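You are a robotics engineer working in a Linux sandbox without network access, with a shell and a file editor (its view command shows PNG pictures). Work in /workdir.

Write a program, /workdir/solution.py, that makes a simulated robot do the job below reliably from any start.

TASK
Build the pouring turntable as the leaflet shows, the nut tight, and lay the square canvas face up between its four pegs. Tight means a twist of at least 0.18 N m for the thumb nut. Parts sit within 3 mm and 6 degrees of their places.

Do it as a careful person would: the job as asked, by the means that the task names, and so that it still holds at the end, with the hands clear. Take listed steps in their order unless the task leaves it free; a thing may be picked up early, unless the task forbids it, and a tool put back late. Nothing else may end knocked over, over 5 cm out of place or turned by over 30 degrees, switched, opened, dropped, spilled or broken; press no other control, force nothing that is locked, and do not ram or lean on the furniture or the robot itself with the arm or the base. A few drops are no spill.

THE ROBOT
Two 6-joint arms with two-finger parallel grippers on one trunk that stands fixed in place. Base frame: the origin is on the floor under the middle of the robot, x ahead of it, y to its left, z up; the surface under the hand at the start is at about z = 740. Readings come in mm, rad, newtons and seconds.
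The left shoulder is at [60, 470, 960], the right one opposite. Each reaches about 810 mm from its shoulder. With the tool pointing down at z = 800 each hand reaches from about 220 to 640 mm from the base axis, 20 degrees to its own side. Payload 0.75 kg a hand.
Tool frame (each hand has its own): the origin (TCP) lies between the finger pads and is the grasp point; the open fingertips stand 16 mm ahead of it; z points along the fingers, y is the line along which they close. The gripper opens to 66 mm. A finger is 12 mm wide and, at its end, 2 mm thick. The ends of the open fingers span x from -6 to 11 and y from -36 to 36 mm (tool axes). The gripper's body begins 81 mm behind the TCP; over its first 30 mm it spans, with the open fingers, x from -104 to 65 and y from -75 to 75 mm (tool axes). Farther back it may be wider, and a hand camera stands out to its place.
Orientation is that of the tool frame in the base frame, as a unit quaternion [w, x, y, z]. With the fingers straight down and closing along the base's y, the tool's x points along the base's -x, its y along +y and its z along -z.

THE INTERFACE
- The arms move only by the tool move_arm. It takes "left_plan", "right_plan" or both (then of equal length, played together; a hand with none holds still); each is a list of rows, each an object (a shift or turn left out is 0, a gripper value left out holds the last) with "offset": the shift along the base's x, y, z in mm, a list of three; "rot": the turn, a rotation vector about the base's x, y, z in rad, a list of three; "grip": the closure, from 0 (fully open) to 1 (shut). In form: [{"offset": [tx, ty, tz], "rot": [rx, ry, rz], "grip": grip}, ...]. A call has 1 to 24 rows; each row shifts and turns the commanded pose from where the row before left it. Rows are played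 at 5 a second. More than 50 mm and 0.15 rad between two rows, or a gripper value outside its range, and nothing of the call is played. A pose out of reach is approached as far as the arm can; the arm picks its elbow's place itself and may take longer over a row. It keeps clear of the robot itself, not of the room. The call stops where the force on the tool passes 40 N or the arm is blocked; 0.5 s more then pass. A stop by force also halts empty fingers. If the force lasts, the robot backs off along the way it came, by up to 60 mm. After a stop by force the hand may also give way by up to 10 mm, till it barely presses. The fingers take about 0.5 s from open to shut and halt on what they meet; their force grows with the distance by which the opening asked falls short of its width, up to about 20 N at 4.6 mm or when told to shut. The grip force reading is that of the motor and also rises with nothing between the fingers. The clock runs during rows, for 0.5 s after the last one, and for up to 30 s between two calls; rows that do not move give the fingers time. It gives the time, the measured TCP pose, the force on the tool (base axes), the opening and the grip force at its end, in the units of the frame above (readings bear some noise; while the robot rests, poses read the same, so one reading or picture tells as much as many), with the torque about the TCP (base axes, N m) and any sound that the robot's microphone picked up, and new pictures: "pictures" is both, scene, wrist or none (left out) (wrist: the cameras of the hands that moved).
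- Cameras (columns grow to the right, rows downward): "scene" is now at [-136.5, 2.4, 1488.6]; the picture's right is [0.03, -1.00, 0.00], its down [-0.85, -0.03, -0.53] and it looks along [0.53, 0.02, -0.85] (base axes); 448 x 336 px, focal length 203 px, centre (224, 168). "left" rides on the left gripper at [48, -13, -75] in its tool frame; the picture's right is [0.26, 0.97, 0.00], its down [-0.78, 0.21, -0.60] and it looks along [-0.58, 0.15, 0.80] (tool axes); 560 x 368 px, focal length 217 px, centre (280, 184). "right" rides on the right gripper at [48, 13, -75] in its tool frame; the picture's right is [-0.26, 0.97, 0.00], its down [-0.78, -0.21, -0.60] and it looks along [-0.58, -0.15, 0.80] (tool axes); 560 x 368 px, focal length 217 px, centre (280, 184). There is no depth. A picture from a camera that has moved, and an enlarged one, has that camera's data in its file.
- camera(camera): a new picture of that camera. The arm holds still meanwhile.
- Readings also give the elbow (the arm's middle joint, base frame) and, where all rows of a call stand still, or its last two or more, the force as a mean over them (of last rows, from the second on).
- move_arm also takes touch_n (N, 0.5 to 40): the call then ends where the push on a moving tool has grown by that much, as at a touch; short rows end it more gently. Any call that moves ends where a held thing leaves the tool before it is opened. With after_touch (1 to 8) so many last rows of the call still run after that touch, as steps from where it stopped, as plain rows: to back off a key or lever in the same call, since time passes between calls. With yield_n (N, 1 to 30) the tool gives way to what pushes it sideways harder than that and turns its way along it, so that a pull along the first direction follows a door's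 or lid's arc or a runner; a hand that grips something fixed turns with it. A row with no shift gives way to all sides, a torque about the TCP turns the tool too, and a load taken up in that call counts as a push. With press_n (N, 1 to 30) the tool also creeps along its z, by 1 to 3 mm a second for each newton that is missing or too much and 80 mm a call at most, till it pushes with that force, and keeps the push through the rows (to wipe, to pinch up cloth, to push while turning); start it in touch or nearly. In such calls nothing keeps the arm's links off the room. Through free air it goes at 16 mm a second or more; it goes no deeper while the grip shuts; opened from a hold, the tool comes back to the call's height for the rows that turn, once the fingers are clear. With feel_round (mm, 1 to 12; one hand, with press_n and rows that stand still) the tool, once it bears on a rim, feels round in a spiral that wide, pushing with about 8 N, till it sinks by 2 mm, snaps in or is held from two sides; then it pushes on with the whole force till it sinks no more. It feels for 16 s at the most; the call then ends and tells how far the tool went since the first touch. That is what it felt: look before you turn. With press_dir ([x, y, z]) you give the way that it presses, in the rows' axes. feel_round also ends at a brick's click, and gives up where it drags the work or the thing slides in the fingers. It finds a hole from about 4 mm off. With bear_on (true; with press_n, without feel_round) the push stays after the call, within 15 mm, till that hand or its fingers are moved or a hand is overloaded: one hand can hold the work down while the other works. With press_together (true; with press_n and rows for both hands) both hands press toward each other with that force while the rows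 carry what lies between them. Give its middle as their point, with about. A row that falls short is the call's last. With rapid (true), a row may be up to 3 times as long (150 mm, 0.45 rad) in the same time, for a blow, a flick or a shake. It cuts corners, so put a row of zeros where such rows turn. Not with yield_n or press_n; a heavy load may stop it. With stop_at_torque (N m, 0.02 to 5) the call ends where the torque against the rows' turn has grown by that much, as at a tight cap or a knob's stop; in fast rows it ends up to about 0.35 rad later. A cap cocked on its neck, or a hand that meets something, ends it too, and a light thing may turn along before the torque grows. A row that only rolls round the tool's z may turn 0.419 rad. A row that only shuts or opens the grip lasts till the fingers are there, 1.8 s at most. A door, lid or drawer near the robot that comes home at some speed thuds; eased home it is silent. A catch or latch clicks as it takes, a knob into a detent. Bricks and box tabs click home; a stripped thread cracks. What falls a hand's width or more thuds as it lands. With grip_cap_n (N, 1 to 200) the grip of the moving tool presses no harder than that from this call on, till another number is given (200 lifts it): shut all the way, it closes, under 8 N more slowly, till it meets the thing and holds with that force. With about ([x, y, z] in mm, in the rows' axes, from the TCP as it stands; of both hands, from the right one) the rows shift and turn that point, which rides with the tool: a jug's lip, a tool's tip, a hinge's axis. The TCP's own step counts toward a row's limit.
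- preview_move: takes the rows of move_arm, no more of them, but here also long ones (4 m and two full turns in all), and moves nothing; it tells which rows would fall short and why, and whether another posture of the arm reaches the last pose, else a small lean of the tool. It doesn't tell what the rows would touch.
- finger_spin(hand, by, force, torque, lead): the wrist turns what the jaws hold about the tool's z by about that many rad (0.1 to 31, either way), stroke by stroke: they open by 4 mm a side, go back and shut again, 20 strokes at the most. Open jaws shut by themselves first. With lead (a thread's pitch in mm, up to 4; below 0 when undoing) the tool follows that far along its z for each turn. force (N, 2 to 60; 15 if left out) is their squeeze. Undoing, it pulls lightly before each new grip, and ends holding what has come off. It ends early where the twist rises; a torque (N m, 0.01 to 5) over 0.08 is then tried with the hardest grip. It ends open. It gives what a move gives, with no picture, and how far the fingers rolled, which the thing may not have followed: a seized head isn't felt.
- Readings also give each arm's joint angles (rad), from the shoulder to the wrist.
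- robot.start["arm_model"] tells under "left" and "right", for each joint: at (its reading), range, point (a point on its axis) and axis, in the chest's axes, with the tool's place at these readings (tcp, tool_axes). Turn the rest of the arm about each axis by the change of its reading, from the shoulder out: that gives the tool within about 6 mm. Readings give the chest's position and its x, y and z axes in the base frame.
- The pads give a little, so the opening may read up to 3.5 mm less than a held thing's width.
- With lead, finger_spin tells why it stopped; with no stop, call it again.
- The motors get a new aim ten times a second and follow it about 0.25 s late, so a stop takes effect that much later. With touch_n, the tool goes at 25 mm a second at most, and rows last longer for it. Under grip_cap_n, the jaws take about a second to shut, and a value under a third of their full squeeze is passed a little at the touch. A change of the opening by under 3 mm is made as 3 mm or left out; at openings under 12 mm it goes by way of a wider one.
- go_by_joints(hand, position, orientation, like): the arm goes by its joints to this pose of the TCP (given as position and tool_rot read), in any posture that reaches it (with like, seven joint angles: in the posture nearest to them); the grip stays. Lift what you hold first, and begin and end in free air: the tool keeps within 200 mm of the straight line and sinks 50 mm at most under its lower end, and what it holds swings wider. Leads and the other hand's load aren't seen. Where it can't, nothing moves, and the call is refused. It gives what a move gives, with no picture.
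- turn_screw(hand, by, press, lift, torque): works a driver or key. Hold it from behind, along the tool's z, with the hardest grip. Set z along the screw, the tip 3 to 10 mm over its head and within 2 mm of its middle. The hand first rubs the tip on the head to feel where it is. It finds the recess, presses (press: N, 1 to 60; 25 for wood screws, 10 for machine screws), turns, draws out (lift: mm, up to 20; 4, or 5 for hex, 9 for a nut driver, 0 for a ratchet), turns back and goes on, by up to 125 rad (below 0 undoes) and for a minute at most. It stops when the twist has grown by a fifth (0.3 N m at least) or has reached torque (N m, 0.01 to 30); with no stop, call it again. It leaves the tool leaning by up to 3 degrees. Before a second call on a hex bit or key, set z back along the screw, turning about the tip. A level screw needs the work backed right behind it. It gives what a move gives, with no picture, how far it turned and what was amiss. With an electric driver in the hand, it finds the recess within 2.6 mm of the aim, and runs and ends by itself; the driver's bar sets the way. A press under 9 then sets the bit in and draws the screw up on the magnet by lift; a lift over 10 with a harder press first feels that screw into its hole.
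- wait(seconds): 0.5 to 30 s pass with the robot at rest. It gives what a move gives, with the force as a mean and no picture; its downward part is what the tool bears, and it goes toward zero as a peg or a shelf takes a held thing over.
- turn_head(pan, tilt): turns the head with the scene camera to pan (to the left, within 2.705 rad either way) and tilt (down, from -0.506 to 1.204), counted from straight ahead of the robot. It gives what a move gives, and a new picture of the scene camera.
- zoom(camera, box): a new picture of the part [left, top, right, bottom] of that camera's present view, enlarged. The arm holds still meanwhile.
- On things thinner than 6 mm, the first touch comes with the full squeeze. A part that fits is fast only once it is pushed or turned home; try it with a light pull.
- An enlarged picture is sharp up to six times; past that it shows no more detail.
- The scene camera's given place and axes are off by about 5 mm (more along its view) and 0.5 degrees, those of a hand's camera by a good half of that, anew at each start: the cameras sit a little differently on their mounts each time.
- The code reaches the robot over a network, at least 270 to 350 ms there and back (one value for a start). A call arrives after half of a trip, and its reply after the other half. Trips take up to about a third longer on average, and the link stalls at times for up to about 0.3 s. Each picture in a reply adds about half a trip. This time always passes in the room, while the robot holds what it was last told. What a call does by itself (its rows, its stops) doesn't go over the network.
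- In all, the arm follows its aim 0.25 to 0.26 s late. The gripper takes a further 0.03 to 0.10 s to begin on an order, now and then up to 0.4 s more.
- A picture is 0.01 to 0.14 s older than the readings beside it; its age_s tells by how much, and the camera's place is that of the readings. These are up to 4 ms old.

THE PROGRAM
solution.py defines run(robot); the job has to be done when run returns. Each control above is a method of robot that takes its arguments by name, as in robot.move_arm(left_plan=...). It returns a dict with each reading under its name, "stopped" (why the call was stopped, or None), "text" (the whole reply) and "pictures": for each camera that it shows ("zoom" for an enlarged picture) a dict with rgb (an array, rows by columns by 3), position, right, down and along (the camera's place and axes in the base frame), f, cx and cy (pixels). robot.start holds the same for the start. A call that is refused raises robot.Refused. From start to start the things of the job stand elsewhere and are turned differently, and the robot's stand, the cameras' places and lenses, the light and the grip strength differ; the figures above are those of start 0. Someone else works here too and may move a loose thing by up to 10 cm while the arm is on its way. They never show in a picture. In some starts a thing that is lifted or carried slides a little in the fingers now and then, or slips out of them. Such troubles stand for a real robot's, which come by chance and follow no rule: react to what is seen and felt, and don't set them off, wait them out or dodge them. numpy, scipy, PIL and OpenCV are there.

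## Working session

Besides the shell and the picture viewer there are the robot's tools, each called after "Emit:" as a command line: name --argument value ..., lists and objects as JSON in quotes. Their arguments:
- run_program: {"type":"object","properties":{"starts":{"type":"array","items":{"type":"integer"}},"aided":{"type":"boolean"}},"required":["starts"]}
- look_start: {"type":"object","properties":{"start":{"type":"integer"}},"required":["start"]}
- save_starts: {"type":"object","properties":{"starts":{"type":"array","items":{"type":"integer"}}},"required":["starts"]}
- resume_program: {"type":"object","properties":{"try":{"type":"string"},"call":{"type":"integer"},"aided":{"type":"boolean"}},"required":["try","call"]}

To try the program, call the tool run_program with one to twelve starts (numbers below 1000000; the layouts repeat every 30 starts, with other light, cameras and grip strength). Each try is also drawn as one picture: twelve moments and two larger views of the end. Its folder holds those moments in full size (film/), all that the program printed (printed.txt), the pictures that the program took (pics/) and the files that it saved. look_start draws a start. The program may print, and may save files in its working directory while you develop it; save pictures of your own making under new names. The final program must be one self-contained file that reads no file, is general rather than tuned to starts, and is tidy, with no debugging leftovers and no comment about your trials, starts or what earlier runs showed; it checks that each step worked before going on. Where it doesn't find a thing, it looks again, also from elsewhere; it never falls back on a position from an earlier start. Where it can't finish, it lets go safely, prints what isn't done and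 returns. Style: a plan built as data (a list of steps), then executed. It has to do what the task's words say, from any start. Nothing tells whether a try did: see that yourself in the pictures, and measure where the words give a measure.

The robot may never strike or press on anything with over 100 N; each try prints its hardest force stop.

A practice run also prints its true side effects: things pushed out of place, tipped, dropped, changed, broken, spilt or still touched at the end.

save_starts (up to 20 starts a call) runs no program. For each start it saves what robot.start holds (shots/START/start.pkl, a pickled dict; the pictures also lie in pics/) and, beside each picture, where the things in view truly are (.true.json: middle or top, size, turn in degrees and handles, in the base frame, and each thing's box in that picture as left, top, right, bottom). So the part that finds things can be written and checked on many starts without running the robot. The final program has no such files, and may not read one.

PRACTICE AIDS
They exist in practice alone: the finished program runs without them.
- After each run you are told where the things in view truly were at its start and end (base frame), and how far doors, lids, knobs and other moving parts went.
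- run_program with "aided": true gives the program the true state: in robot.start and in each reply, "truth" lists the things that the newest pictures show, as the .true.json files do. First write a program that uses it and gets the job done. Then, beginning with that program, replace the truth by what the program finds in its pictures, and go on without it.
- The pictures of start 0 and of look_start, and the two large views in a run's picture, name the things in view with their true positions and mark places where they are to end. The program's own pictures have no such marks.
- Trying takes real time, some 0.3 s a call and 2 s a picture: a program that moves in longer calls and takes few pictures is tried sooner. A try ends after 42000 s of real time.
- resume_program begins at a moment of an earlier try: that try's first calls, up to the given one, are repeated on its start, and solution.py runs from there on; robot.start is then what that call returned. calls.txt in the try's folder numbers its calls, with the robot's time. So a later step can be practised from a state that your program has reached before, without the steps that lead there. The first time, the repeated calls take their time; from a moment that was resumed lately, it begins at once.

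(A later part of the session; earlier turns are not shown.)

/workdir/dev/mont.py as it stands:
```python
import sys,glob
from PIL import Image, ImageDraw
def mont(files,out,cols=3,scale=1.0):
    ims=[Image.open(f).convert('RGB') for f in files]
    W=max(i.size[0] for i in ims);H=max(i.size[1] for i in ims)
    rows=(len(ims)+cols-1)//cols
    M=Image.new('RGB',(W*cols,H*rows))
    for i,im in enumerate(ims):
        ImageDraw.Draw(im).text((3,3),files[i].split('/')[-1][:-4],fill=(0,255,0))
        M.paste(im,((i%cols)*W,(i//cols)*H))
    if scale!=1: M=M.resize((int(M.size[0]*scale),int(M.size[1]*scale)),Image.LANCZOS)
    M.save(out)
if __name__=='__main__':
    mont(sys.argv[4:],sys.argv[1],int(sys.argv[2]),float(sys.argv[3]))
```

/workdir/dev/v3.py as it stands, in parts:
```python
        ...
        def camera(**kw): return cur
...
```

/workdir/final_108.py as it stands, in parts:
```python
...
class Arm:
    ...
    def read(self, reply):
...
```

View /workdir/pics/m215b.png

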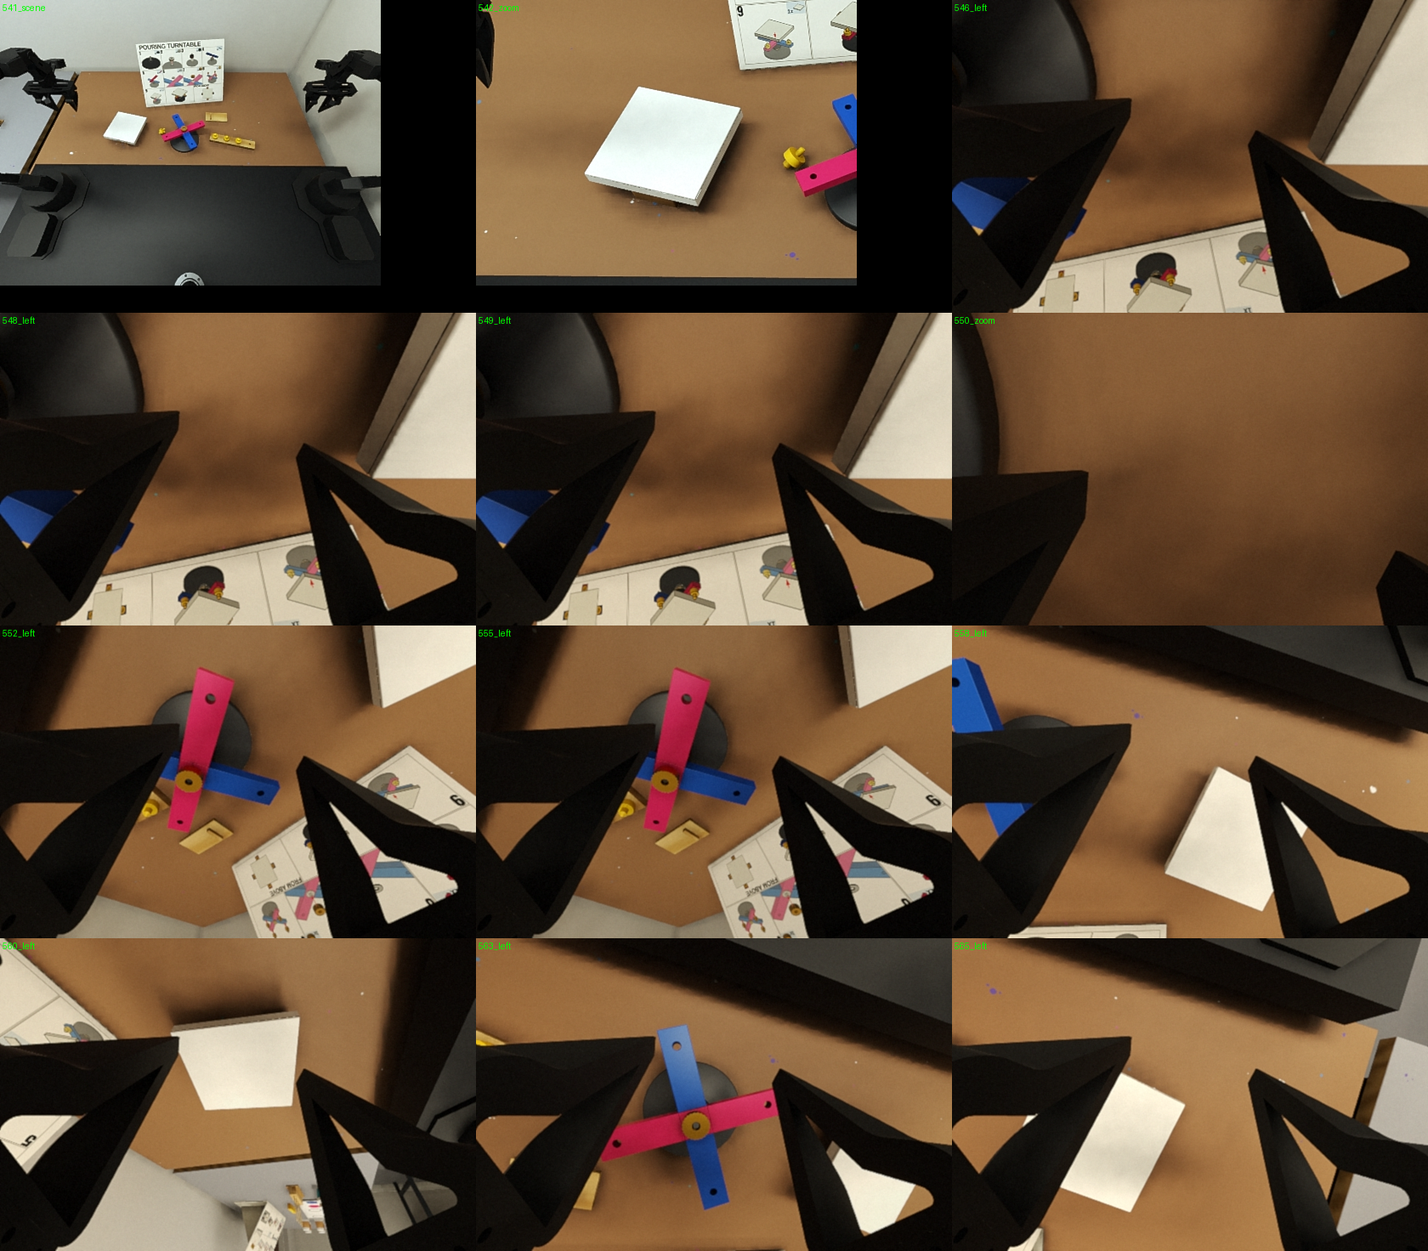

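```bash
cd /workdir
cat > solution.py <<'E'
def run(robot):
    def show(r, tag):
        print(tag, r.get("right_position"), r.get("right_tool_rot"), r.get("right_force"), r.get("right_finger_gap"))
        for t in r.get("truth", []):
            if any(k in str(t.get("name")) for k in ("peg", "arm", "hub")) and "block" not in str(t.get("name")):
                print("  ", t)
    show(robot.start, "start")
    show(robot.camera(camera="right"), "right")
    robot.turn_head(pan=0, tilt=1.0)
    show(robot.zoom(camera="scene", box=[180, 120, 260, 180]), "scene")
E
cat src/60_hand.py
```

```text
# ---------------------------------------------------------------- cameras and hands

PAD = np.array([1.8, 0.0, 12.0])    # the middle of the pads' gripping part, in the tool's frame
LIGHT_PRESS = {"press_n": 3, "press_dir": [0, 0, -1]}


class Camera(Frame):
    """A camera, a little off its given mount."""

    SLACK = [4, 4, 1, 0.01, 0.01, 0.02]     # how far a fit to one of its pictures may be off

    def __init__(self, world, robot, name, parent, local, spread):
        super().__init__(world, parent, local, spread)
        self.robot, self.name, self.gains = robot, name, np.ones(3)
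        self.wide = View(robot.start["pictures"][name], self)

    def frame_points(self, points, border):
        """The part of the picture that holds these points."""
        pixels, size = self.wide.project(apply(inverse(self.pose), points)), self.wide.size
        low, high = np.clip(pixels.min(0) - border, 0, size), np.clip(pixels.max(0) + border, 0, size)
        extent = size * min(0.999, max(0.25, *((high - low) / size)))
        corner = np.clip((low + high - extent) / 2, 0, size - extent - 1e-3)
        return np.r_[corner, corner + extent]

    def shoot(self, part=None):
        if part is None:
            reply = self.robot.camera(camera=self.name)
        else:
            reply = self.robot.zoom(camera=self.name, box=part.tolist())
        return self.view_of(next(iter(reply["pictures"].values())))

    def view_of(self, picture):
        self.note(camera_pose(picture))
        view = View(picture, self)
        if self.world.balance(view):
            self.gains = view.gains
        view.gains = self.gains
        return view

    def note(self, given):
        """Takes over the pose that the robot gives with a picture."""
        self.parent.local = given


class HandCamera(Camera):
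    """It is placed by the arm's own readings, which are steadier than the pose given with a picture."""

    SLACK = [0] * 6

    def __init__(self, world, robot, arm, tool):
        self.arm, self.last = arm, arm.q
        mount = inverse(arm.kinematics.tool(arm.q)) @ camera_pose(robot.start["pictures"][arm.side])
        super().__init__(world, robot, arm.side, tool, mount, [3, 3, 3, 0.007, 0.007, 0.007])

    def note(self, given):
        self.world.fade(self.parent, Hand.PLAY, math.exp(-0.03 - np.linalg.norm(self.arm.q - self.last) / 3))
        self.last = self.arm.q


class Hand:
    """An arm with its gripper and camera, handled by the poses that it truly takes."""

    PLAY = [1, 1, 1, 0.003, 0.003, 0.003]    # what the arm's calibration leaves unexplained
    OPEN = 66.0

    def __init__(self, world, robot, side):
        self.world, self.side, self.sign = world, side, 1 if side == "left" else -1
        self.arm = Arm(robot, side)
        self.kinematics = self.arm.kinematics
        self.flange = Flange(world, self.arm)
        self.tool = Frame(world, self.flange, np.eye(4), self.PLAY)
        self.camera = HandCamera(world, robot, self.arm, self.tool)
        self.gripper = Thing(world, "gripper", gripper_shape(self.arm.gap), self.tool)
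        self.body, self.squeezing = body_points(side), False
        self.held = self.hold = None
        self.mishaps = []       # the poses in which something went wrong

    def true_pose(self, q):
        return pose(t=self.flange.local[:3]) @ self.kinematics.tool(q + self.flange.local[3:]) @ self.tool.local

    def joints_for(self, T):
        """The joint readings at which the tool truly has this pose; None if it cannot."""
        q = self.kinematics.solve(pose(t=-self.flange.local[:3]) @ T @ inverse(self.tool.local))
        if q is None:
            return None
        q = q - self.flange.local[3:]
        return q if self.kinematics.margin(q) > 0.02 else None

    def joints_toward(self, T, most=190):
        """As joints_for, but drawn in toward the shoulder as far as is needed, up to most."""
        inward = -turn_z(self.bearing_of(T))[:3, 0]
        for pull in range(0, most + 1, 10):
            q = self.joints_for(pose(t=pull * inward) @ T)
            if q is not None:
                return q
        return None

    def bearing_of(self, T):
        """The direction from the shoulder to a pose, seen from above."""
        x, y = T[:2, 3] - self.kinematics.shoulder[:2]
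        return math.atan2(y, x)

    def reach_to(self, T):
        return apart(T, self.kinematics.shoulder)

    def mishaps_near(self, T):
        steps = (step_between(T, other) for other in self.mishaps)
        return sum(np.linalg.norm(step[:3]) < 50 and np.linalg.norm(step[3:]) < 0.4 for step in steps)

    def cloud(self, gap, load=None):
        """Points on the hand and its load in the tool's frame, each with the room that it needs."""
        points = np.vstack([finger_points(gap), self.body])
        margins = np.minimum(1.2 + 0.07 * (16 - points[:, 2]), 10)
        if load is not None:
            carried = apply(load.local, shape_points(load.shape))
            points, margins = np.vstack([points, carried]), np.r_[margins, np.full(len(carried), 2.0)]
        return points, margins

    def set_gap(self, gap):
        self.squeezing = gap == 0
        if abs(gap - self.arm.gap) > 1:
            self.arm.play([{"grip": float(np.clip(1 - gap / self.OPEN, 0, 1))}, {}])
            self.gripper.shape = gripper_shape(self.arm.gap)

    def follow(self, path, speed=35.0, gap=None, **options):
        """Goes through these joint angles, and makes sure that nothing stopped it."""
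        if gap is not None:
            self.set_gap(gap)
        stopped = self.arm.drive(path, speed, **options)
        if stopped:
            raise Trouble(f"the {self.side} hand was stopped: {stopped}")

    def go(self, goal, speed=12.0, **options):
        """Goes straight to a pose."""
        step = step_between(self.tool.pose, goal)
        count = math.ceil(max(np.linalg.norm(step[:3]) / 20, np.linalg.norm(step[3:]) / 0.1, 1))
        path = [self.joints_toward(stepped(self.tool.pose, n / count * step), 30) for n in range(1, count + 1)]
        if any(q is None for q in path):
            raise Trouble(f"the {self.side} hand does not reach there")
        self.follow(path, speed, **options)

    def rise(self, height, way=UP):
        self.go(pose(t=height * way) @ self.tool.pose)

    def withdraw(self):
        """Takes a hand that is down among the things out: up with a load, else back along its fingers."""
        T = self.tool.pose
        if T[2, 3] < TABLE + 150:
            goal = shift(z=45) @ T if self.held else backed_off(T) if T[2, 2] > -0.6 else T @ shift(z=-50)
            self.nudge(goal[:3, 3] - T[:3, 3])

    def nudge(self, move, turn=(0, 0, 0), speed=8.0):
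        """Shifts and turns the tool a little."""
        q = self.arm.q + self.flange.local[3:]
        J = self.kinematics.jacobian(q, self.kinematics.tool(q)[:3, 3])
        weights = np.array([1, 1, 1, 200, 200, 200])
        change = np.linalg.solve((J.T * weights ** 2) @ J + 9 * np.eye(6), (J.T * weights ** 2) @ np.r_[move, turn])
        self.follow([self.arm.q + change], speed)

    def trim(self, move, sink=0.0):
        """Shifts the fingertips sideways by the wrist alone, which sticks least, while the arm sinks."""
        axis, move = self.tool.pose[:3, 2], np.clip(move[:2], -8, 8)
        move = np.r_[move, -(move @ axis[:2]) / axis[2]]
        stopped = self.arm.play([{"offset": (move - (0, 0, sink)).tolist(),
                                  "rot": (np.cross(axis, move) / Kinematics.HAND).tolist()}])
        if stopped:
            raise Trouble(f"the {self.side} hand was stopped: {stopped}")

    def roll(self, angle, **options):
        """Rolls the last joint alone to this angle; gives the reason if it was stopped."""
        axis = self.arm.command(self.arm.q + self.arm.lead)[:3, 2]
        count = math.ceil(abs(angle - self.arm.q[5]) / 0.14) or 1
        return self.arm.play([{"rot": ((angle - self.arm.q[5]) / count * axis).tolist()}] * count, **options)

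    def touch_down(self):
        """Brings the fingertips lightly onto what is just under them."""
        self.arm.play([{}] * 6, **LIGHT_PRESS)

    def feel_in(self):
        """Feels round for the hole under the held thing."""
        self.arm.play([{}], feel_round=3, **LIGHT_PRESS)
        self.arm.relax()

    def push(self, goal, force):
        """Goes to a pose, pushes there with this force and eases off; gives how far it stayed above the pose."""
        q = self.joints_for(goal)
        if q is None:
            raise Trouble(f"the {self.side} hand cannot push there")
        self.follow([q] + [q + self.arm.lead_for(q, force, PAD)] * 5, speed=4)
        short = self.tool.pose[2, 3] - goal[2, 3]
        dlog('   push', step_between(goal, self.tool.pose)[:3], self.arm.force)
        self.arm.relax()
        return short

    def haul(self, goal):
        """Goes to a pose against a drag, leading by as much as that takes."""
        self.go(goal, speed=8)
        for _ in range(4):
            short = step_between(self.tool.pose, goal)[:3] * (1, 1, 0)
            if np.linalg.norm(short) < 8 or np.linalg.norm(self.arm.force) > 26:
                return
            way = short / np.linalg.norm(short)
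            lead = self.arm.lead_for(self.arm.q, min(8, 0.3 * np.linalg.norm(short)) * way, PAD)
            dlog('   haul', short, self.arm.force)
            self.arm.play(self.arm.rows([self.arm.q + self.arm.lead, self.arm.q + self.arm.lead + lead], 6))

    def hover(self, goal, within=2.5):
        """Corrects the tool's pose with the whole arm, ending on a way down."""
        for _ in range(3):
            error = step_between(self.tool.pose, goal)
            if math.hypot(*error[:2]) < within and -3 < error[2] < 2 and np.linalg.norm(error[3:]) < 0.02:
                return
            self.nudge(error[:3] * 0.9, error[3:])

    def settle(self, goal, within=0.8):
        """Brings the tool down to a goal that is near; gives the shift that is left."""
        for _ in range(8):
            error = step_between(self.tool.pose, goal)[:3]
            if math.hypot(*error[:2]) < within and error[2] > -0.9 or self.arm.force[2] > 11:
                break
            self.trim(0.85 * error, np.clip(-0.8 * error[2], 0, 4))
        return step_between(self.tool.pose, goal)[:3]
```

Emit:
resume_program --try "108_start215" --call 468 --aided true

```text
start 215: the program ran to its end; ended at 778 s after 3 calls; force stops 0; side effects: spin peg4 is still touched; picture: runs/109_start215/film.png
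truly, at the start (base frame, mm): spindle foot middle [354.0, 31.0, 771.0], turned -78.0 degrees; thrust bearing middle [236.0, 296.0, 745.0], turned 44.0 degrees; turntable hub middle [216.0, 142.0, 765.0], turned -173.0 degrees; blue cross arm middle [262.0, -210.0, 747.0], turned 89.0 degrees; steel washer middle [497.0, -104.0, 757.0], turned -92.0 degrees; canvas peg middle [362.0, -115.0, 763.0], turned -103.0 degrees; canvas peg middle [349.0, -168.0, 763.0], turned -103.0 degrees; canvas peg middle [337.0, -222.0, 763.0], turned -103.0 degrees; canvas peg middle [324.0, -275.0, 763.0], turned -103.0 degrees; square blank canvas middle [391.0, 306.0, 788.0], turned -104.0 degrees; thumb nut middle [495.0, -159.0, 753.0], turned -92.0 degrees; peg block middle [343.0, -195.0, 748.0], turned -103.0 degrees; washer board middle [496.0, -134.0, 748.0], turned -92.0 degrees; canvas stand block middle [391.0, 306.0, 760.0], turned -104.0 degrees; leaflet middle [684.0, 45.0, 873.0], turned -83.0 degrees
truly, at the end (base frame, mm): spindle foot middle [354.0, 31.0, 771.0], turned -78.0 degrees; thrust bearing middle [354.0, 31.0, 776.0], turned -169.0 degrees; turntable hub middle [355.0, 32.0, 807.0], turned -149.0 degrees; blue cross arm middle [356.0, 33.0, 817.0], turned -154.0 degrees; pink cross arm middle [355.0, 33.0, 817.0], turned 117.0 degrees; canvas peg middle [362.0, -115.0, 763.0], turned -103.0 degrees; canvas peg middle [349.0, -169.0, 763.0], turned -103.0 degrees; canvas peg middle [336.0, -222.0, 763.0], turned -103.0 degrees; canvas peg middle [429.0, 71.0, 836.0], turned 131.0 degrees; square blank canvas middle [391.0, 306.0, 788.0], turned -104.0 degrees; thumb nut middle [356.0, 33.0, 831.0], turned -76.0 degrees; washer board middle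 [495.0, -132.0, 748.0], turned -92.0 degrees; leaflet middle [684.0, 45.0, 873.0], turned -83.0 degrees; canvas stand block middle [391.0, 306.0, 760.0], turned -104.0 degrees; peg block middle [343.0, -195.0, 748.0], turned -103.0 degrees
{'name': 'canvas peg', 'centre': [349.0, -169.0, 763.0], 'size': [28.0, 28.0, 38.0], 'yaw': -103.0, 'tilt': 0, 'foot_top_z': [744.0, 782.0]}
   {'name': 'canvas peg', 'centre': [336.0, -222.0, 763.0], 'size': [28.0, 28.0, 38.0], 'yaw': -103.0, 'tilt': 0, 'foot_top_z': [744.0, 782.0]}
   {'name': 'canvas peg', 'centre': [428.0, 70.0, 836.0], 'size': [28.0, 28.0, 38.0], 'yaw': 131.0, 'tilt': 2, 'foot_top_z': [816.0, 855.0]}
right None None None None
   {'name': 'turntable hub', 'centre': [355.0, 32.0, 807.0], 'size': [48.0, 48.0, 51.0], 'yaw': -149.0, 'tilt': 4, 'foot_top_z': [780.0, 835.0]}
   {'name': 'blue cross arm', 'centre': [356.0, 33.0, 817.0], 'size': [200.0, 30.0, 14.0], 'yaw': -154.0, 'tilt': 5, 'foot_top_z': [801.0, 833.0]}
   {'name': 'pink cross arm', 'centre': [355.0, 33.0, 817.0], 'size': [200.0, 30.0, 14.0], 'yaw': 116.0, 'tilt': 4, 'foot_top_z': [807.0, 826.0]}
   {'name': 'canvas peg', 'centre': [362.0, -115.0, 763.0], 'size': [28.0, 28.0, 38.0], 'yaw': -103.0, 'tilt': 0, 'foot_top_z': [744.0, 782.0]}
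   {'name': 'canvas peg', 'centre': [349.0, -169.0, 763.0], 'size': [28.0, 28.0, 38.0], 'yaw': -103.0, 'tilt': 0, 'foot_top_z': [744.0, 782.0]}
   {'name': 'canvas peg', 'centre': [336.0, -222.0, 763.0], 'size': [28.0, 28.0, 38.0], 'yaw': -103.0, 'tilt': 0, 'foot_top_z': [744.0, 782.0]}
   {'name': 'canvas peg', 'centre': [428.0, 70.0, 836.0], 'size': [28.0, 28.0, 38.0], 'yaw': 131.0, 'tilt': 2, 'foot_top_z': [816.0, 855.0]}
scene None None None None
   {'name': 'turntable hub', 'centre': [355.0, 32.0, 807.0], 'size': [48.0, 48.0, 51.0], 'yaw': -149.0, 'tilt': 4, 'foot_top_z': [780.0, 835.0]}
   {'name': 'blue cross arm', 'centre': [356.0, 33.0, 817.0], 'size': [200.0, 30.0, 14.0], 'yaw': -154.0, 'tilt': 5, 'foot_top_z': [801.0, 833.0]}
   {'name': 'pink cross arm', 'centre': [355.0, 33.0, 817.0], 'size': [200.0, 30.0, 14.0], 'yaw': 117.0, 'tilt': 4, 'foot_top_z': [807.0, 826.0]}
   {'name': 'canvas peg', 'centre': [362.0, -115.0, 763.0], 'size': [28.0, 28.0, 38.0], 'yaw': -103.0, 'tilt': 0, 'foot_top_z': [744.0, 782.0]}
   {'name': 'canvas peg', 'centre': [349.0, -169.0, 763.0], 'size': [28.0, 28.0, 38.0], 'yaw': -103.0, 'tilt': 0, 'foot_top_z': [744.0, 782.0]}
   {'name': 'canvas peg', 'centre': [336.0, -222.0, 763.0], 'size': [28.0, 28.0, 38.0], 'yaw': -103.0, 'tilt': 0, 'foot_top_z': [744.0, 782.0]}
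   {'name': 'canvas peg', 'centre': [429.0, 71.0, 836.0], 'size': [28.0, 28.0, 38.0], 'yaw': 131.0, 'tilt': 2, 'foot_top_z': [816.0, 855.0]}
```

```bash
cd /workdir && cp final_108.py solution.py && python3 - <<'E'
import glob,re,numpy as np
rows=[]
for f in sorted(glob.glob('runs/*_start*/log.txt')):
    run=int(f.split('/')[1].split('_')[0])
    if run<60: continue
    L=open(f).read().split('\n')
    step=''
    for i,l in enumerate(L):
        if l.startswith('== '): step=l
        if l.startswith('   entered') and 'peg' in step:
            nxt=[m for m in L[i+1:i+9] if not m.startswith('#')]
            low=[m for m in L[max(0,i-5):i] if m.startswith('   lower') or m.startswith('   felt')]
            rows.append((f,i,l,nxt,low))
print(len(rows))
sh=[]
for f,i,l,nxt,low in rows:
    if nxt and nxt[0].startswith('   push'):
        z=float(re.findall(r'-?\d+\.?\d*(?:e-?\d+)?',nxt[0])[2]); sh.append(z)
        if z>2.5:
            print(f,i,l.strip(),'||',' / '.join(m.strip()[:110] for m in nxt[:4]))
    else:
        print('NOT',f,i,l.strip(),'||',low[-1][-70:] if low else '')
print(np.percentile(sh,[0,1,10,50,90,99,100]))
E
```

```text
210
NOT runs/101_start178/log.txt 226 entered [-0.91 -1.52  9.63] tilt 0.07 rotor 0.061 || 11.7 e0.8 F2 | 11.1 e1.7 F3 | 7.3 e1.2 F3 | 5.8 e2.1 F8 | 5.5 e3.2 F10
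[-5.98   -4.9108 -3.418  -2.3    -1.418  -0.8124  0.82  ]
```

```bash
cd /workdir/runs && for s in 213 218 219; do echo "## $s"; ls 108_start$s/pics | grep png | sort -n | tr '\n' ' ' | sed 's/.png//g'; echo; done
```

```text
## 213
000_left 000_right 000_scene 004_scene 005_zoom 006_zoom 007_zoom 010_left 014_left 018_left 022_right 026_right 030_right 036_left 039_left 052_zoom 054_zoom 071_left 077_left 078_zoom 082_left 083_zoom 087_left 091_left 100_zoom 105_zoom 123_left 129_left 130_zoom 135_right 141_right 165_right 166_right 167_zoom 171_right 175_right 184_zoom 186_zoom 198_right 204_right 205_zoom 209_right 214_right 228_right 231_right 235_right 244_zoom 248_zoom 259_right 265_right 266_zoom 270_right 274_right 284_zoom 287_zoom 295_zoom 300_right 301_zoom 305_right 309_right 318_zoom 320_zoom 335_right 342_scene 343_zoom 344_zoom 345_zoom 348_right 349_zoom 355_scene 356_zoom 357_zoom 358_zoom 361_left 362_zoom 367_right 371_right 379_left 383_left 390_zoom 411_zoom 428_zoom 446_zoom 465_zoom 491_zoom 521_zoom 549_left 550_zoom 559_right 563_right 565_right 566_right 567_zoom 570_right 574_right 581_zoom 584_zoom 599_right 608_right 609_zoom 611_right 615_right 623_zoom 626_zoom 641_right 648_right 649_zoom 652_right 656_right 663_zoom 665_zoom 678_right 687_right 688_zoom 690_right 693_right 702_zoom 705_zoom 721_right 729_right 730_zoom 733_zoom 737_left 740_left 746_zoom 747_left 749_zoom 750_left 752_zoom 753_left 754_zoom 755_left 759_zoom 760_left 763_zoom 769_right 770_zoom 
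## 218
000_left 000_right 000_scene 004_scene 005_zoom 006_zoom 007_zoom 010_left 014_left 018_left 022_right 026_right 030_right 036_left 040_left 049_zoom 052_zoom 065_left 071_left 072_zoom 077_left 078_zoom 082_left 086_left 093_zoom 099_zoom 117_left 123_left 124_zoom 129_right 133_right 143_zoom 146_zoom 158_right 163_right 164_zoom 169_right 170_zoom 174_right 177_right 186_right 189_right 194_right 203_zoom 205_zoom 223_right 228_right 229_zoom 232_right 238_right 247_zoom 250_zoom 262_right 266_right 267_zoom 271_right 275_right 289_zoom 294_zoom 308_right 313_right 314_zoom 317_right 321_right 329_left 333_left 337_zoom 348_zoom 363_zoom 382_zoom 403_zoom 432_zoom 461_zoom 484_left 485_zoom 493_right 498_right 500_right 501_right 502_zoom 506_right 509_right 518_zoom 521_zoom 533_right 541_right 542_zoom 544_right 549_right 556_zoom 559_zoom 577_right 585_right 586_zoom 588_right 592_right 601_zoom 603_zoom 614_right 623_right 624_zoom 626_right 629_right 636_zoom 639_zoom 657_right 665_right 666_zoom 670_zoom 673_left 677_left 683_zoom 684_left 686_zoom 687_left 691_zoom 692_left 694_zoom 695_left 697_zoom 698_left 701_zoom 707_right 708_zoom 714_scene 715_zoom 716_zoom 717_zoom 720_right 721_zoom 
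## 219
000_left 000_right 000_scene 004_scene 005_zoom 006_zoom 007_zoom 010_left 014_left 018_left 022_right 026_right 030_right 037_left 042_left 049_zoom 052_zoom 069_left 074_left 075_zoom 081_left 082_zoom 086_left 089_left 101_zoom 103_zoom 115_left 122_left 123_zoom 125_left 130_left 152_left 153_left 154_zoom 159_right 162_right 172_zoom 174_zoom 185_right 190_right 191_zoom 195_right 199_right 210_right 213_right 217_right 226_zoom 229_zoom 248_zoom 250_zoom 264_zoom 267_zoom 281_right 285_right 286_zoom 290_right 294_right 304_zoom 308_zoom 320_zoom 326_right 327_zoom 330_right 335_right 344_zoom 346_zoom 353_right 357_right 358_zoom 362_right 366_right 374_left 378_left 385_zoom 405_zoom 422_zoom 438_zoom 468_zoom 499_zoom 532_zoom 560_left 561_zoom 569_right 572_right 574_right 575_right 576_zoom 579_right 583_right 590_zoom 592_zoom 615_scene 616_zoom 617_zoom 618_zoom 621_left 622_zoom 626_right 630_right 641_zoom 646_zoom 661_zoom 667_zoom 668_right 682_zoom 686_zoom 702_zoom 705_zoom 740_scene 741_zoom 742_zoom 743_zoom 745_left 746_zoom 749_right 753_right 760_zoom 763_zoom 773_right 782_right 783_zoom 787_left 789_left 790_left 791_zoom 795_left 799_left 805_zoom 808_zoom 819_left 827_left 828_zoom 831_right 834_right 841_zoom 843_zoom 852_right 860_right 861_zoom 866_zoom 869_left 872_left 878_zoom 879_left 881_zoom 882_left 884_zoom 885_left 886_zoom 887_left 889_zoom 890_left 893_zoom 899_right 900_zoom 
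```

```bash
cd /workdir/runs/108_start219/pics && python3 /workdir/dev/mont.py /workdir/pics/m219.png 4 0.62 583_right.png 590_zoom.png 592_zoom.png 617_zoom.png 622_zoom.png 630_right.png 641_zoom.png 646_zoom.png 661_zoom.png 667_zoom.png 668_right.png 682_zoom.png 686_zoom.png 702_zoom.png 705_zoom.png 742_zoom.png 746_zoom.png 760_zoom.png 763_zoom.png 773_right.png; cd ../../108_start213/pics && python3 /workdir/dev/mont.py /workdir/pics/m213.png 4 0.62 309_right.png 318_zoom.png 320_zoom.png 335_right.png 344_zoom.png 348_right.png 349_zoom.png 357_zoom.png 361_left.png 362_zoom.png 371_right.png 390_zoom.png ../../108_start218/pics/701_zoom.png ../../108_start218/pics/707_right.png ../../108_start218/pics/708_zoom.png ../../108_start218/pics/721_zoom.png
```

```text
(no output)
```

View /workdir/pics/m219.png

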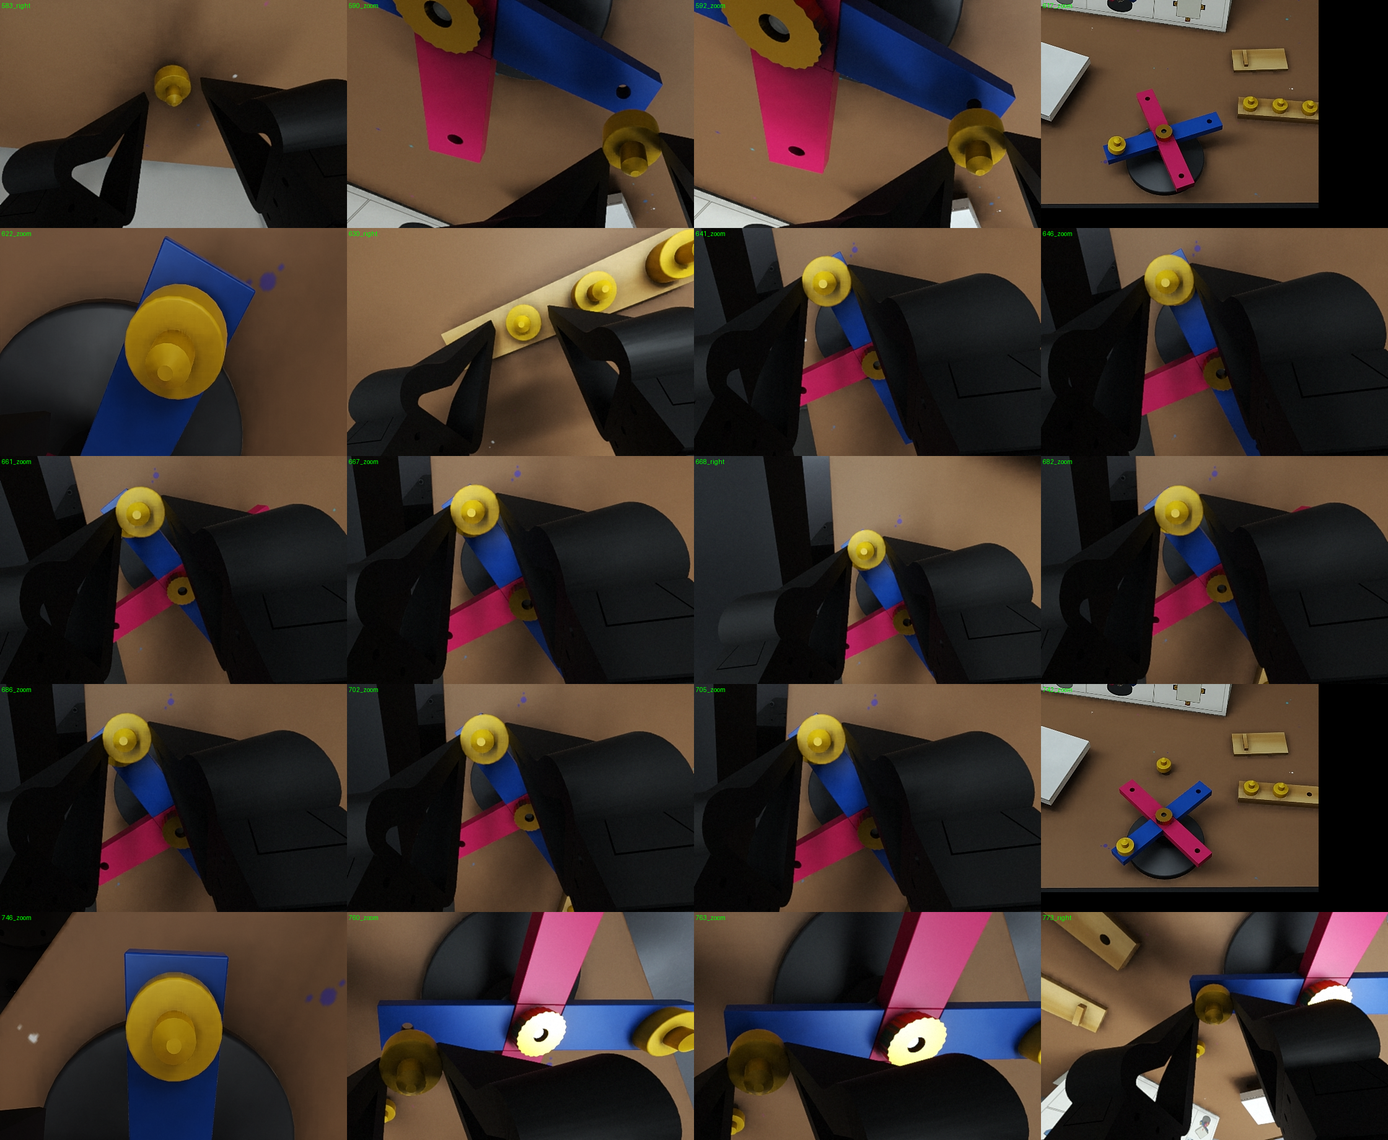

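View /workdir/pics/m213.png

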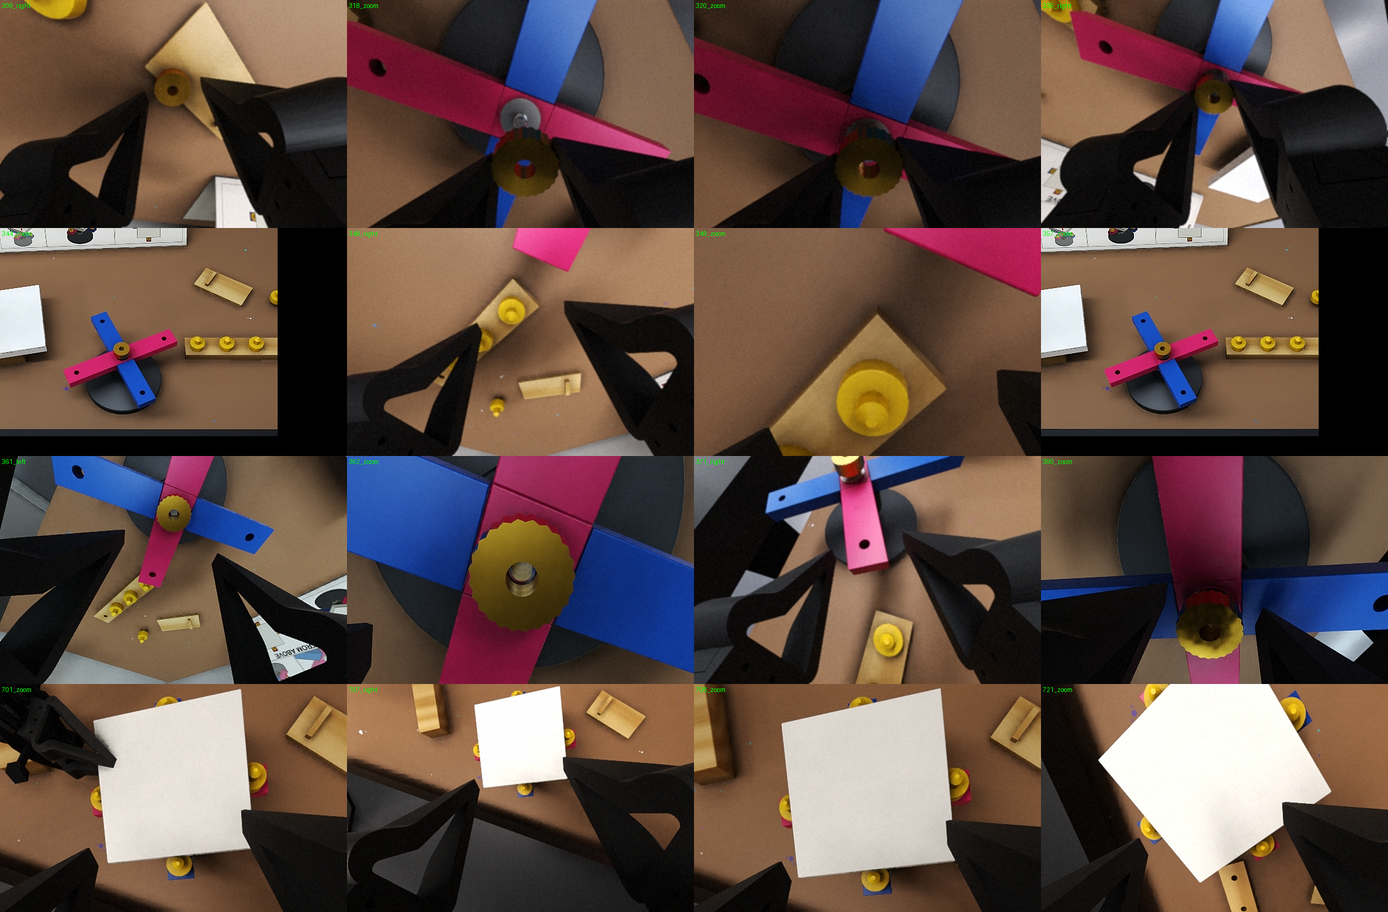

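```bash
cd /workdir && grep -n turn_head runs/108_start219/calls.txt; awk '{print $1,$2,$4}' runs/108_start219/calls.txt | sed -n 535,580p | tr '\n' ';'; ls dev; cat dev/drop.py | head -80; cat dev/rec.py | head -90
```

```text
3:3 8.3 s turn_head
565:565 871.8 s turn_head
686:686 1102.8 s turn_head
535 831.2 move_arm;536 832.2 move_arm;537 833.6 move_arm;538 835.4 move_arm;539 840.6 move_arm;540 840.9 zoom;541 842.2 move_arm;542 842.5 zoom;543 843.7 move_arm;544 844.7 move_arm;545 845.7 move_arm;546 846.7 move_arm;547 847.6 move_arm;548 848.6 move_arm;549 849.6 move_arm;550 850.6 move_arm;551 851.6 move_arm;552 852.5 move_arm;553 853.5 move_arm;554 854.5 move_arm;555 855.5 move_arm;556 856.5 move_arm;557 857.4 move_arm;558 858.4 move_arm;559 859.4 move_arm;560 860.4 move_arm;561 861.8 move_arm;562 863.9 move_arm;563 869.5 move_arm;564 870.5 move_arm;565 871.8 turn_head;566 872.2 zoom;567 872.6 zoom;568 873.1 zoom;569 886.5 move_arm;570 890.9 move_arm;571 891.2 camera;572 891.8 zoom;573 903.0 move_arm;574 904.4 move_arm;575 908.6 move_arm;576 908.9 camera;577 910.1 move_arm;578 911.3 move_arm;579 912.2 move_arm;580 912.5 camera;base.py
build.sh
calls.py
ckpt.py
cmdint.py
colours.pkl
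cone.py
cone2.py
disc.py
drop.py
ds_005_start0.pkl
e1.py
e2.py
e3.py
e4.py
e5.py
e6.py
ex1.py
ex10.py
ex11.py
ex12.py
ex13.py
ex14.py
ex2.py
ex20.py
ex21.py
ex3.py
ex4.py
ex5.py
ex6.py
ex7.py
ex8.py
ex9.py
fake.py
final.py
fit0.py
inhand.py
lg.sh
lint.py
main.py
mc.py
merits.py
mkckpt.py
mont.py
n1.py
n2.py
n3.py
n4.py
n5.py
off.py
pegs.py
probe.py
rec.py
replay.py
roll.py
rows.pkl
show.py
show7.py
show7b.py
show7c.py
show7d.py
sub.py
sum.sh
t1.pkl
t1.py
t10.py
t11.py
t12.py
t13.py
t14.py
t15.py
t16.py
t17.py
t18.py
t19.py
t2.py
t20.py
t21.py
t22.py
t23.py
t24.py
t25.py
t26.py
t27.py
t3.py
t4.py
t5.py
t6.py
t7.py
t8.py
t9.py
truth.py
v1.py
v2.py
v3.py

# ---- practice only: lets carried things go on the way
DROPS={};_left={}
_travel=Bench.travel
def travel(self,hand,goal,gap=None):
    global _rng
    if '_rng' not in globals(): _rng=np.random.default_rng(int(abs(self['foot'].pose[1,3]*977)+SEED));_left.update({k:int(v)+(_rng.random()<v%1) for k,v in DROPS.items()})
    if not (hand.held and _left.get(hand.held.name) and apart(goal,self['foot'].pose)<120 and apart(goal,hand.tool.pose)>60): return _travel(self,hand,goal,gap)
    play=hand.arm.play
    def dropping(rows,**options):
        k=int(_rng.integers(1,len(rows)));_left[hand.held.name]-=1
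        rows=rows[:k]+[dict(rows[k],grip=float(max(0,1-(hand.arm.gap+12)/66)))]
        play(rows);play([{},{'grip':1.0},{}]);dlog('INJECT',hand.held.name,k,hand.tool.pose[:3,3].round())
        return 'the held thing left the tool'
    hand.arm.play=dropping
    try: _travel(self,hand,goal,gap)
    finally: del hand.arm.play
Bench.travel=travel
SEED=0

# ---- development recorder
import pickle as _pickle, time as _time
np.set_printoptions(linewidth=200,suppress=True,precision=2)
LOG=[]
def dlog(*a): LOG.append(' '.join(str(x) for x in a))
NAMES={'spindle foot':'foot','square blank canvas':'canvas','blue cross arm':'blue arm','pink cross arm':'pink arm','peg block':'peg block','washer board':'washer board','turntable hub':'hub','thrust bearing':'bearing','canvas peg':'peg','steel washer':'washer','thumb nut':'nut','canvas stand block':'stand'}
class Rec:
    def __init__(s,robot):
        s._r=robot; s.start=robot.start; s.Refused=robot.Refused; s.log=[('start',{},robot.start)]; s.truth=[]; s.pics=0
        global REC; REC=s
    def __getattr__(s,name):
        def f(**kw):
            r=getattr(s._r,name)(**kw)
            if r.get('pictures'): s.truth=r.get('truth') or []; s.pics+=1
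            s.log.append((name,kw,{k:(v if k!='pictures' else {c:{a:b for a,b in p.items() if a!='rgb'} for c,p in v.items()}) for k,v in r.items()}))
            if r.get('stopped'): dlog(f'#{len(s.log)-1} STOPPED',r['stopped'])
            return r
        return f
    def save(s):
        _pickle.dump(s.log,open('log.pkl','wb'));open('log.txt','w').write('\n'.join(LOG)+'\n')
def _err(th):
    tr=REC.truth
    if isinstance(tr,dict): tr=tr.get('things',[])
    c=apply(th.pose,[0,0,th.shape.height/2])
    d=[c-np.array(t['centre']) for t in tr if NAMES.get(t['name'])==th.name]
    if not d: return ''
    return '(%.1f,%.1f,%.1f)'%tuple(min(d,key=np.linalg.norm))
_study=Bench.study
def study(self,view,wanted=()):
    m=_study(self,view,wanted)
    dlog(f'#{len(REC.log)-1} pic{REC.pics} {view.camera.name}:',', '.join(f"{'*' if t in wanted else ''}{t.name}{'' if x else '!'} {x.score:.2f}/{x.surprise:.1f}{_err(t) if t in wanted or t.name=='foot' else ''}" for t,x in m.items() if t in wanted or (x.seen and (not x or x.surprise>3 or t.name=='foot'))))
    if OVERLAY: overlay(self.world,view,f'ov{REC.pics:03d}.jpg')
    return m
Bench.study=study
_discover=Bench.discover
def discover(self,views,thing,*a):
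    _discover(self,views,thing,*a)
    dlog('  discover',thing.name,thing.pose[:3,3].round() if thing.known else None,_err(thing) if thing.known else '')
Bench.discover=discover
OVERLAY=True
def overlay(w,view,file):
    im=view.rgb.astype(np.uint8).copy()
    for t in w.things:
        if not t.known or not t.shape.edges: continue
        P,T,seen=w.outline(view,t)
        if len(P)<2: continue
        u,n,_,_=w.linearise(view,inverse(view.camera.pose)@t.pose,P,T);d,ww=view.nearest_edges(u,n,1.2)
        for a,b in zip(u,ww): cv2.circle(im,(int(round(a[0])),int(round(a[1]))),0,(0,255,0) if b>.25 else (255,0,0),-1)
    cv2.imwrite(file,im[...,::-1],[cv2.IMWRITE_JPEG_QUALITY,95,cv2.IMWRITE_JPEG_SAMPLING_FACTOR,cv2.IMWRITE_JPEG_SAMPLING_FACTOR_444])
def tr(*names):
    t=REC.truth
    if isinstance(t,dict): t=t.get('things',[])
    return ' '.join(f"{NAMES.get(x['name'])}:{[round(c) for c in x['centre']]} y{x['yaw']:.0f} t{x.get('tilt',0)}" for x in t if NAMES.get(x['name']) in names)
HYPO=[]
_discover2=Bench.discover
def discover2(self,views,thing,*a):
    HYPO.clear();_discover2(self,views,thing,*a)
    if thing.shape.rests:
        groups={}
        for n,m,g,l,z,T in HYPO:
            if T is not None:
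                k=(round(z-TABLE),0 if l else round(tilt(T)/0.75))
                if m>groups.get(k,(0,))[0]: groups[k]=(m,g,T)
        LOG[-1]+=' '+' '.join(f'{k}:{m:.2f}{"" if g else "!"}' for k,(m,g,T) in groups.items())
Bench.discover=discover2
```

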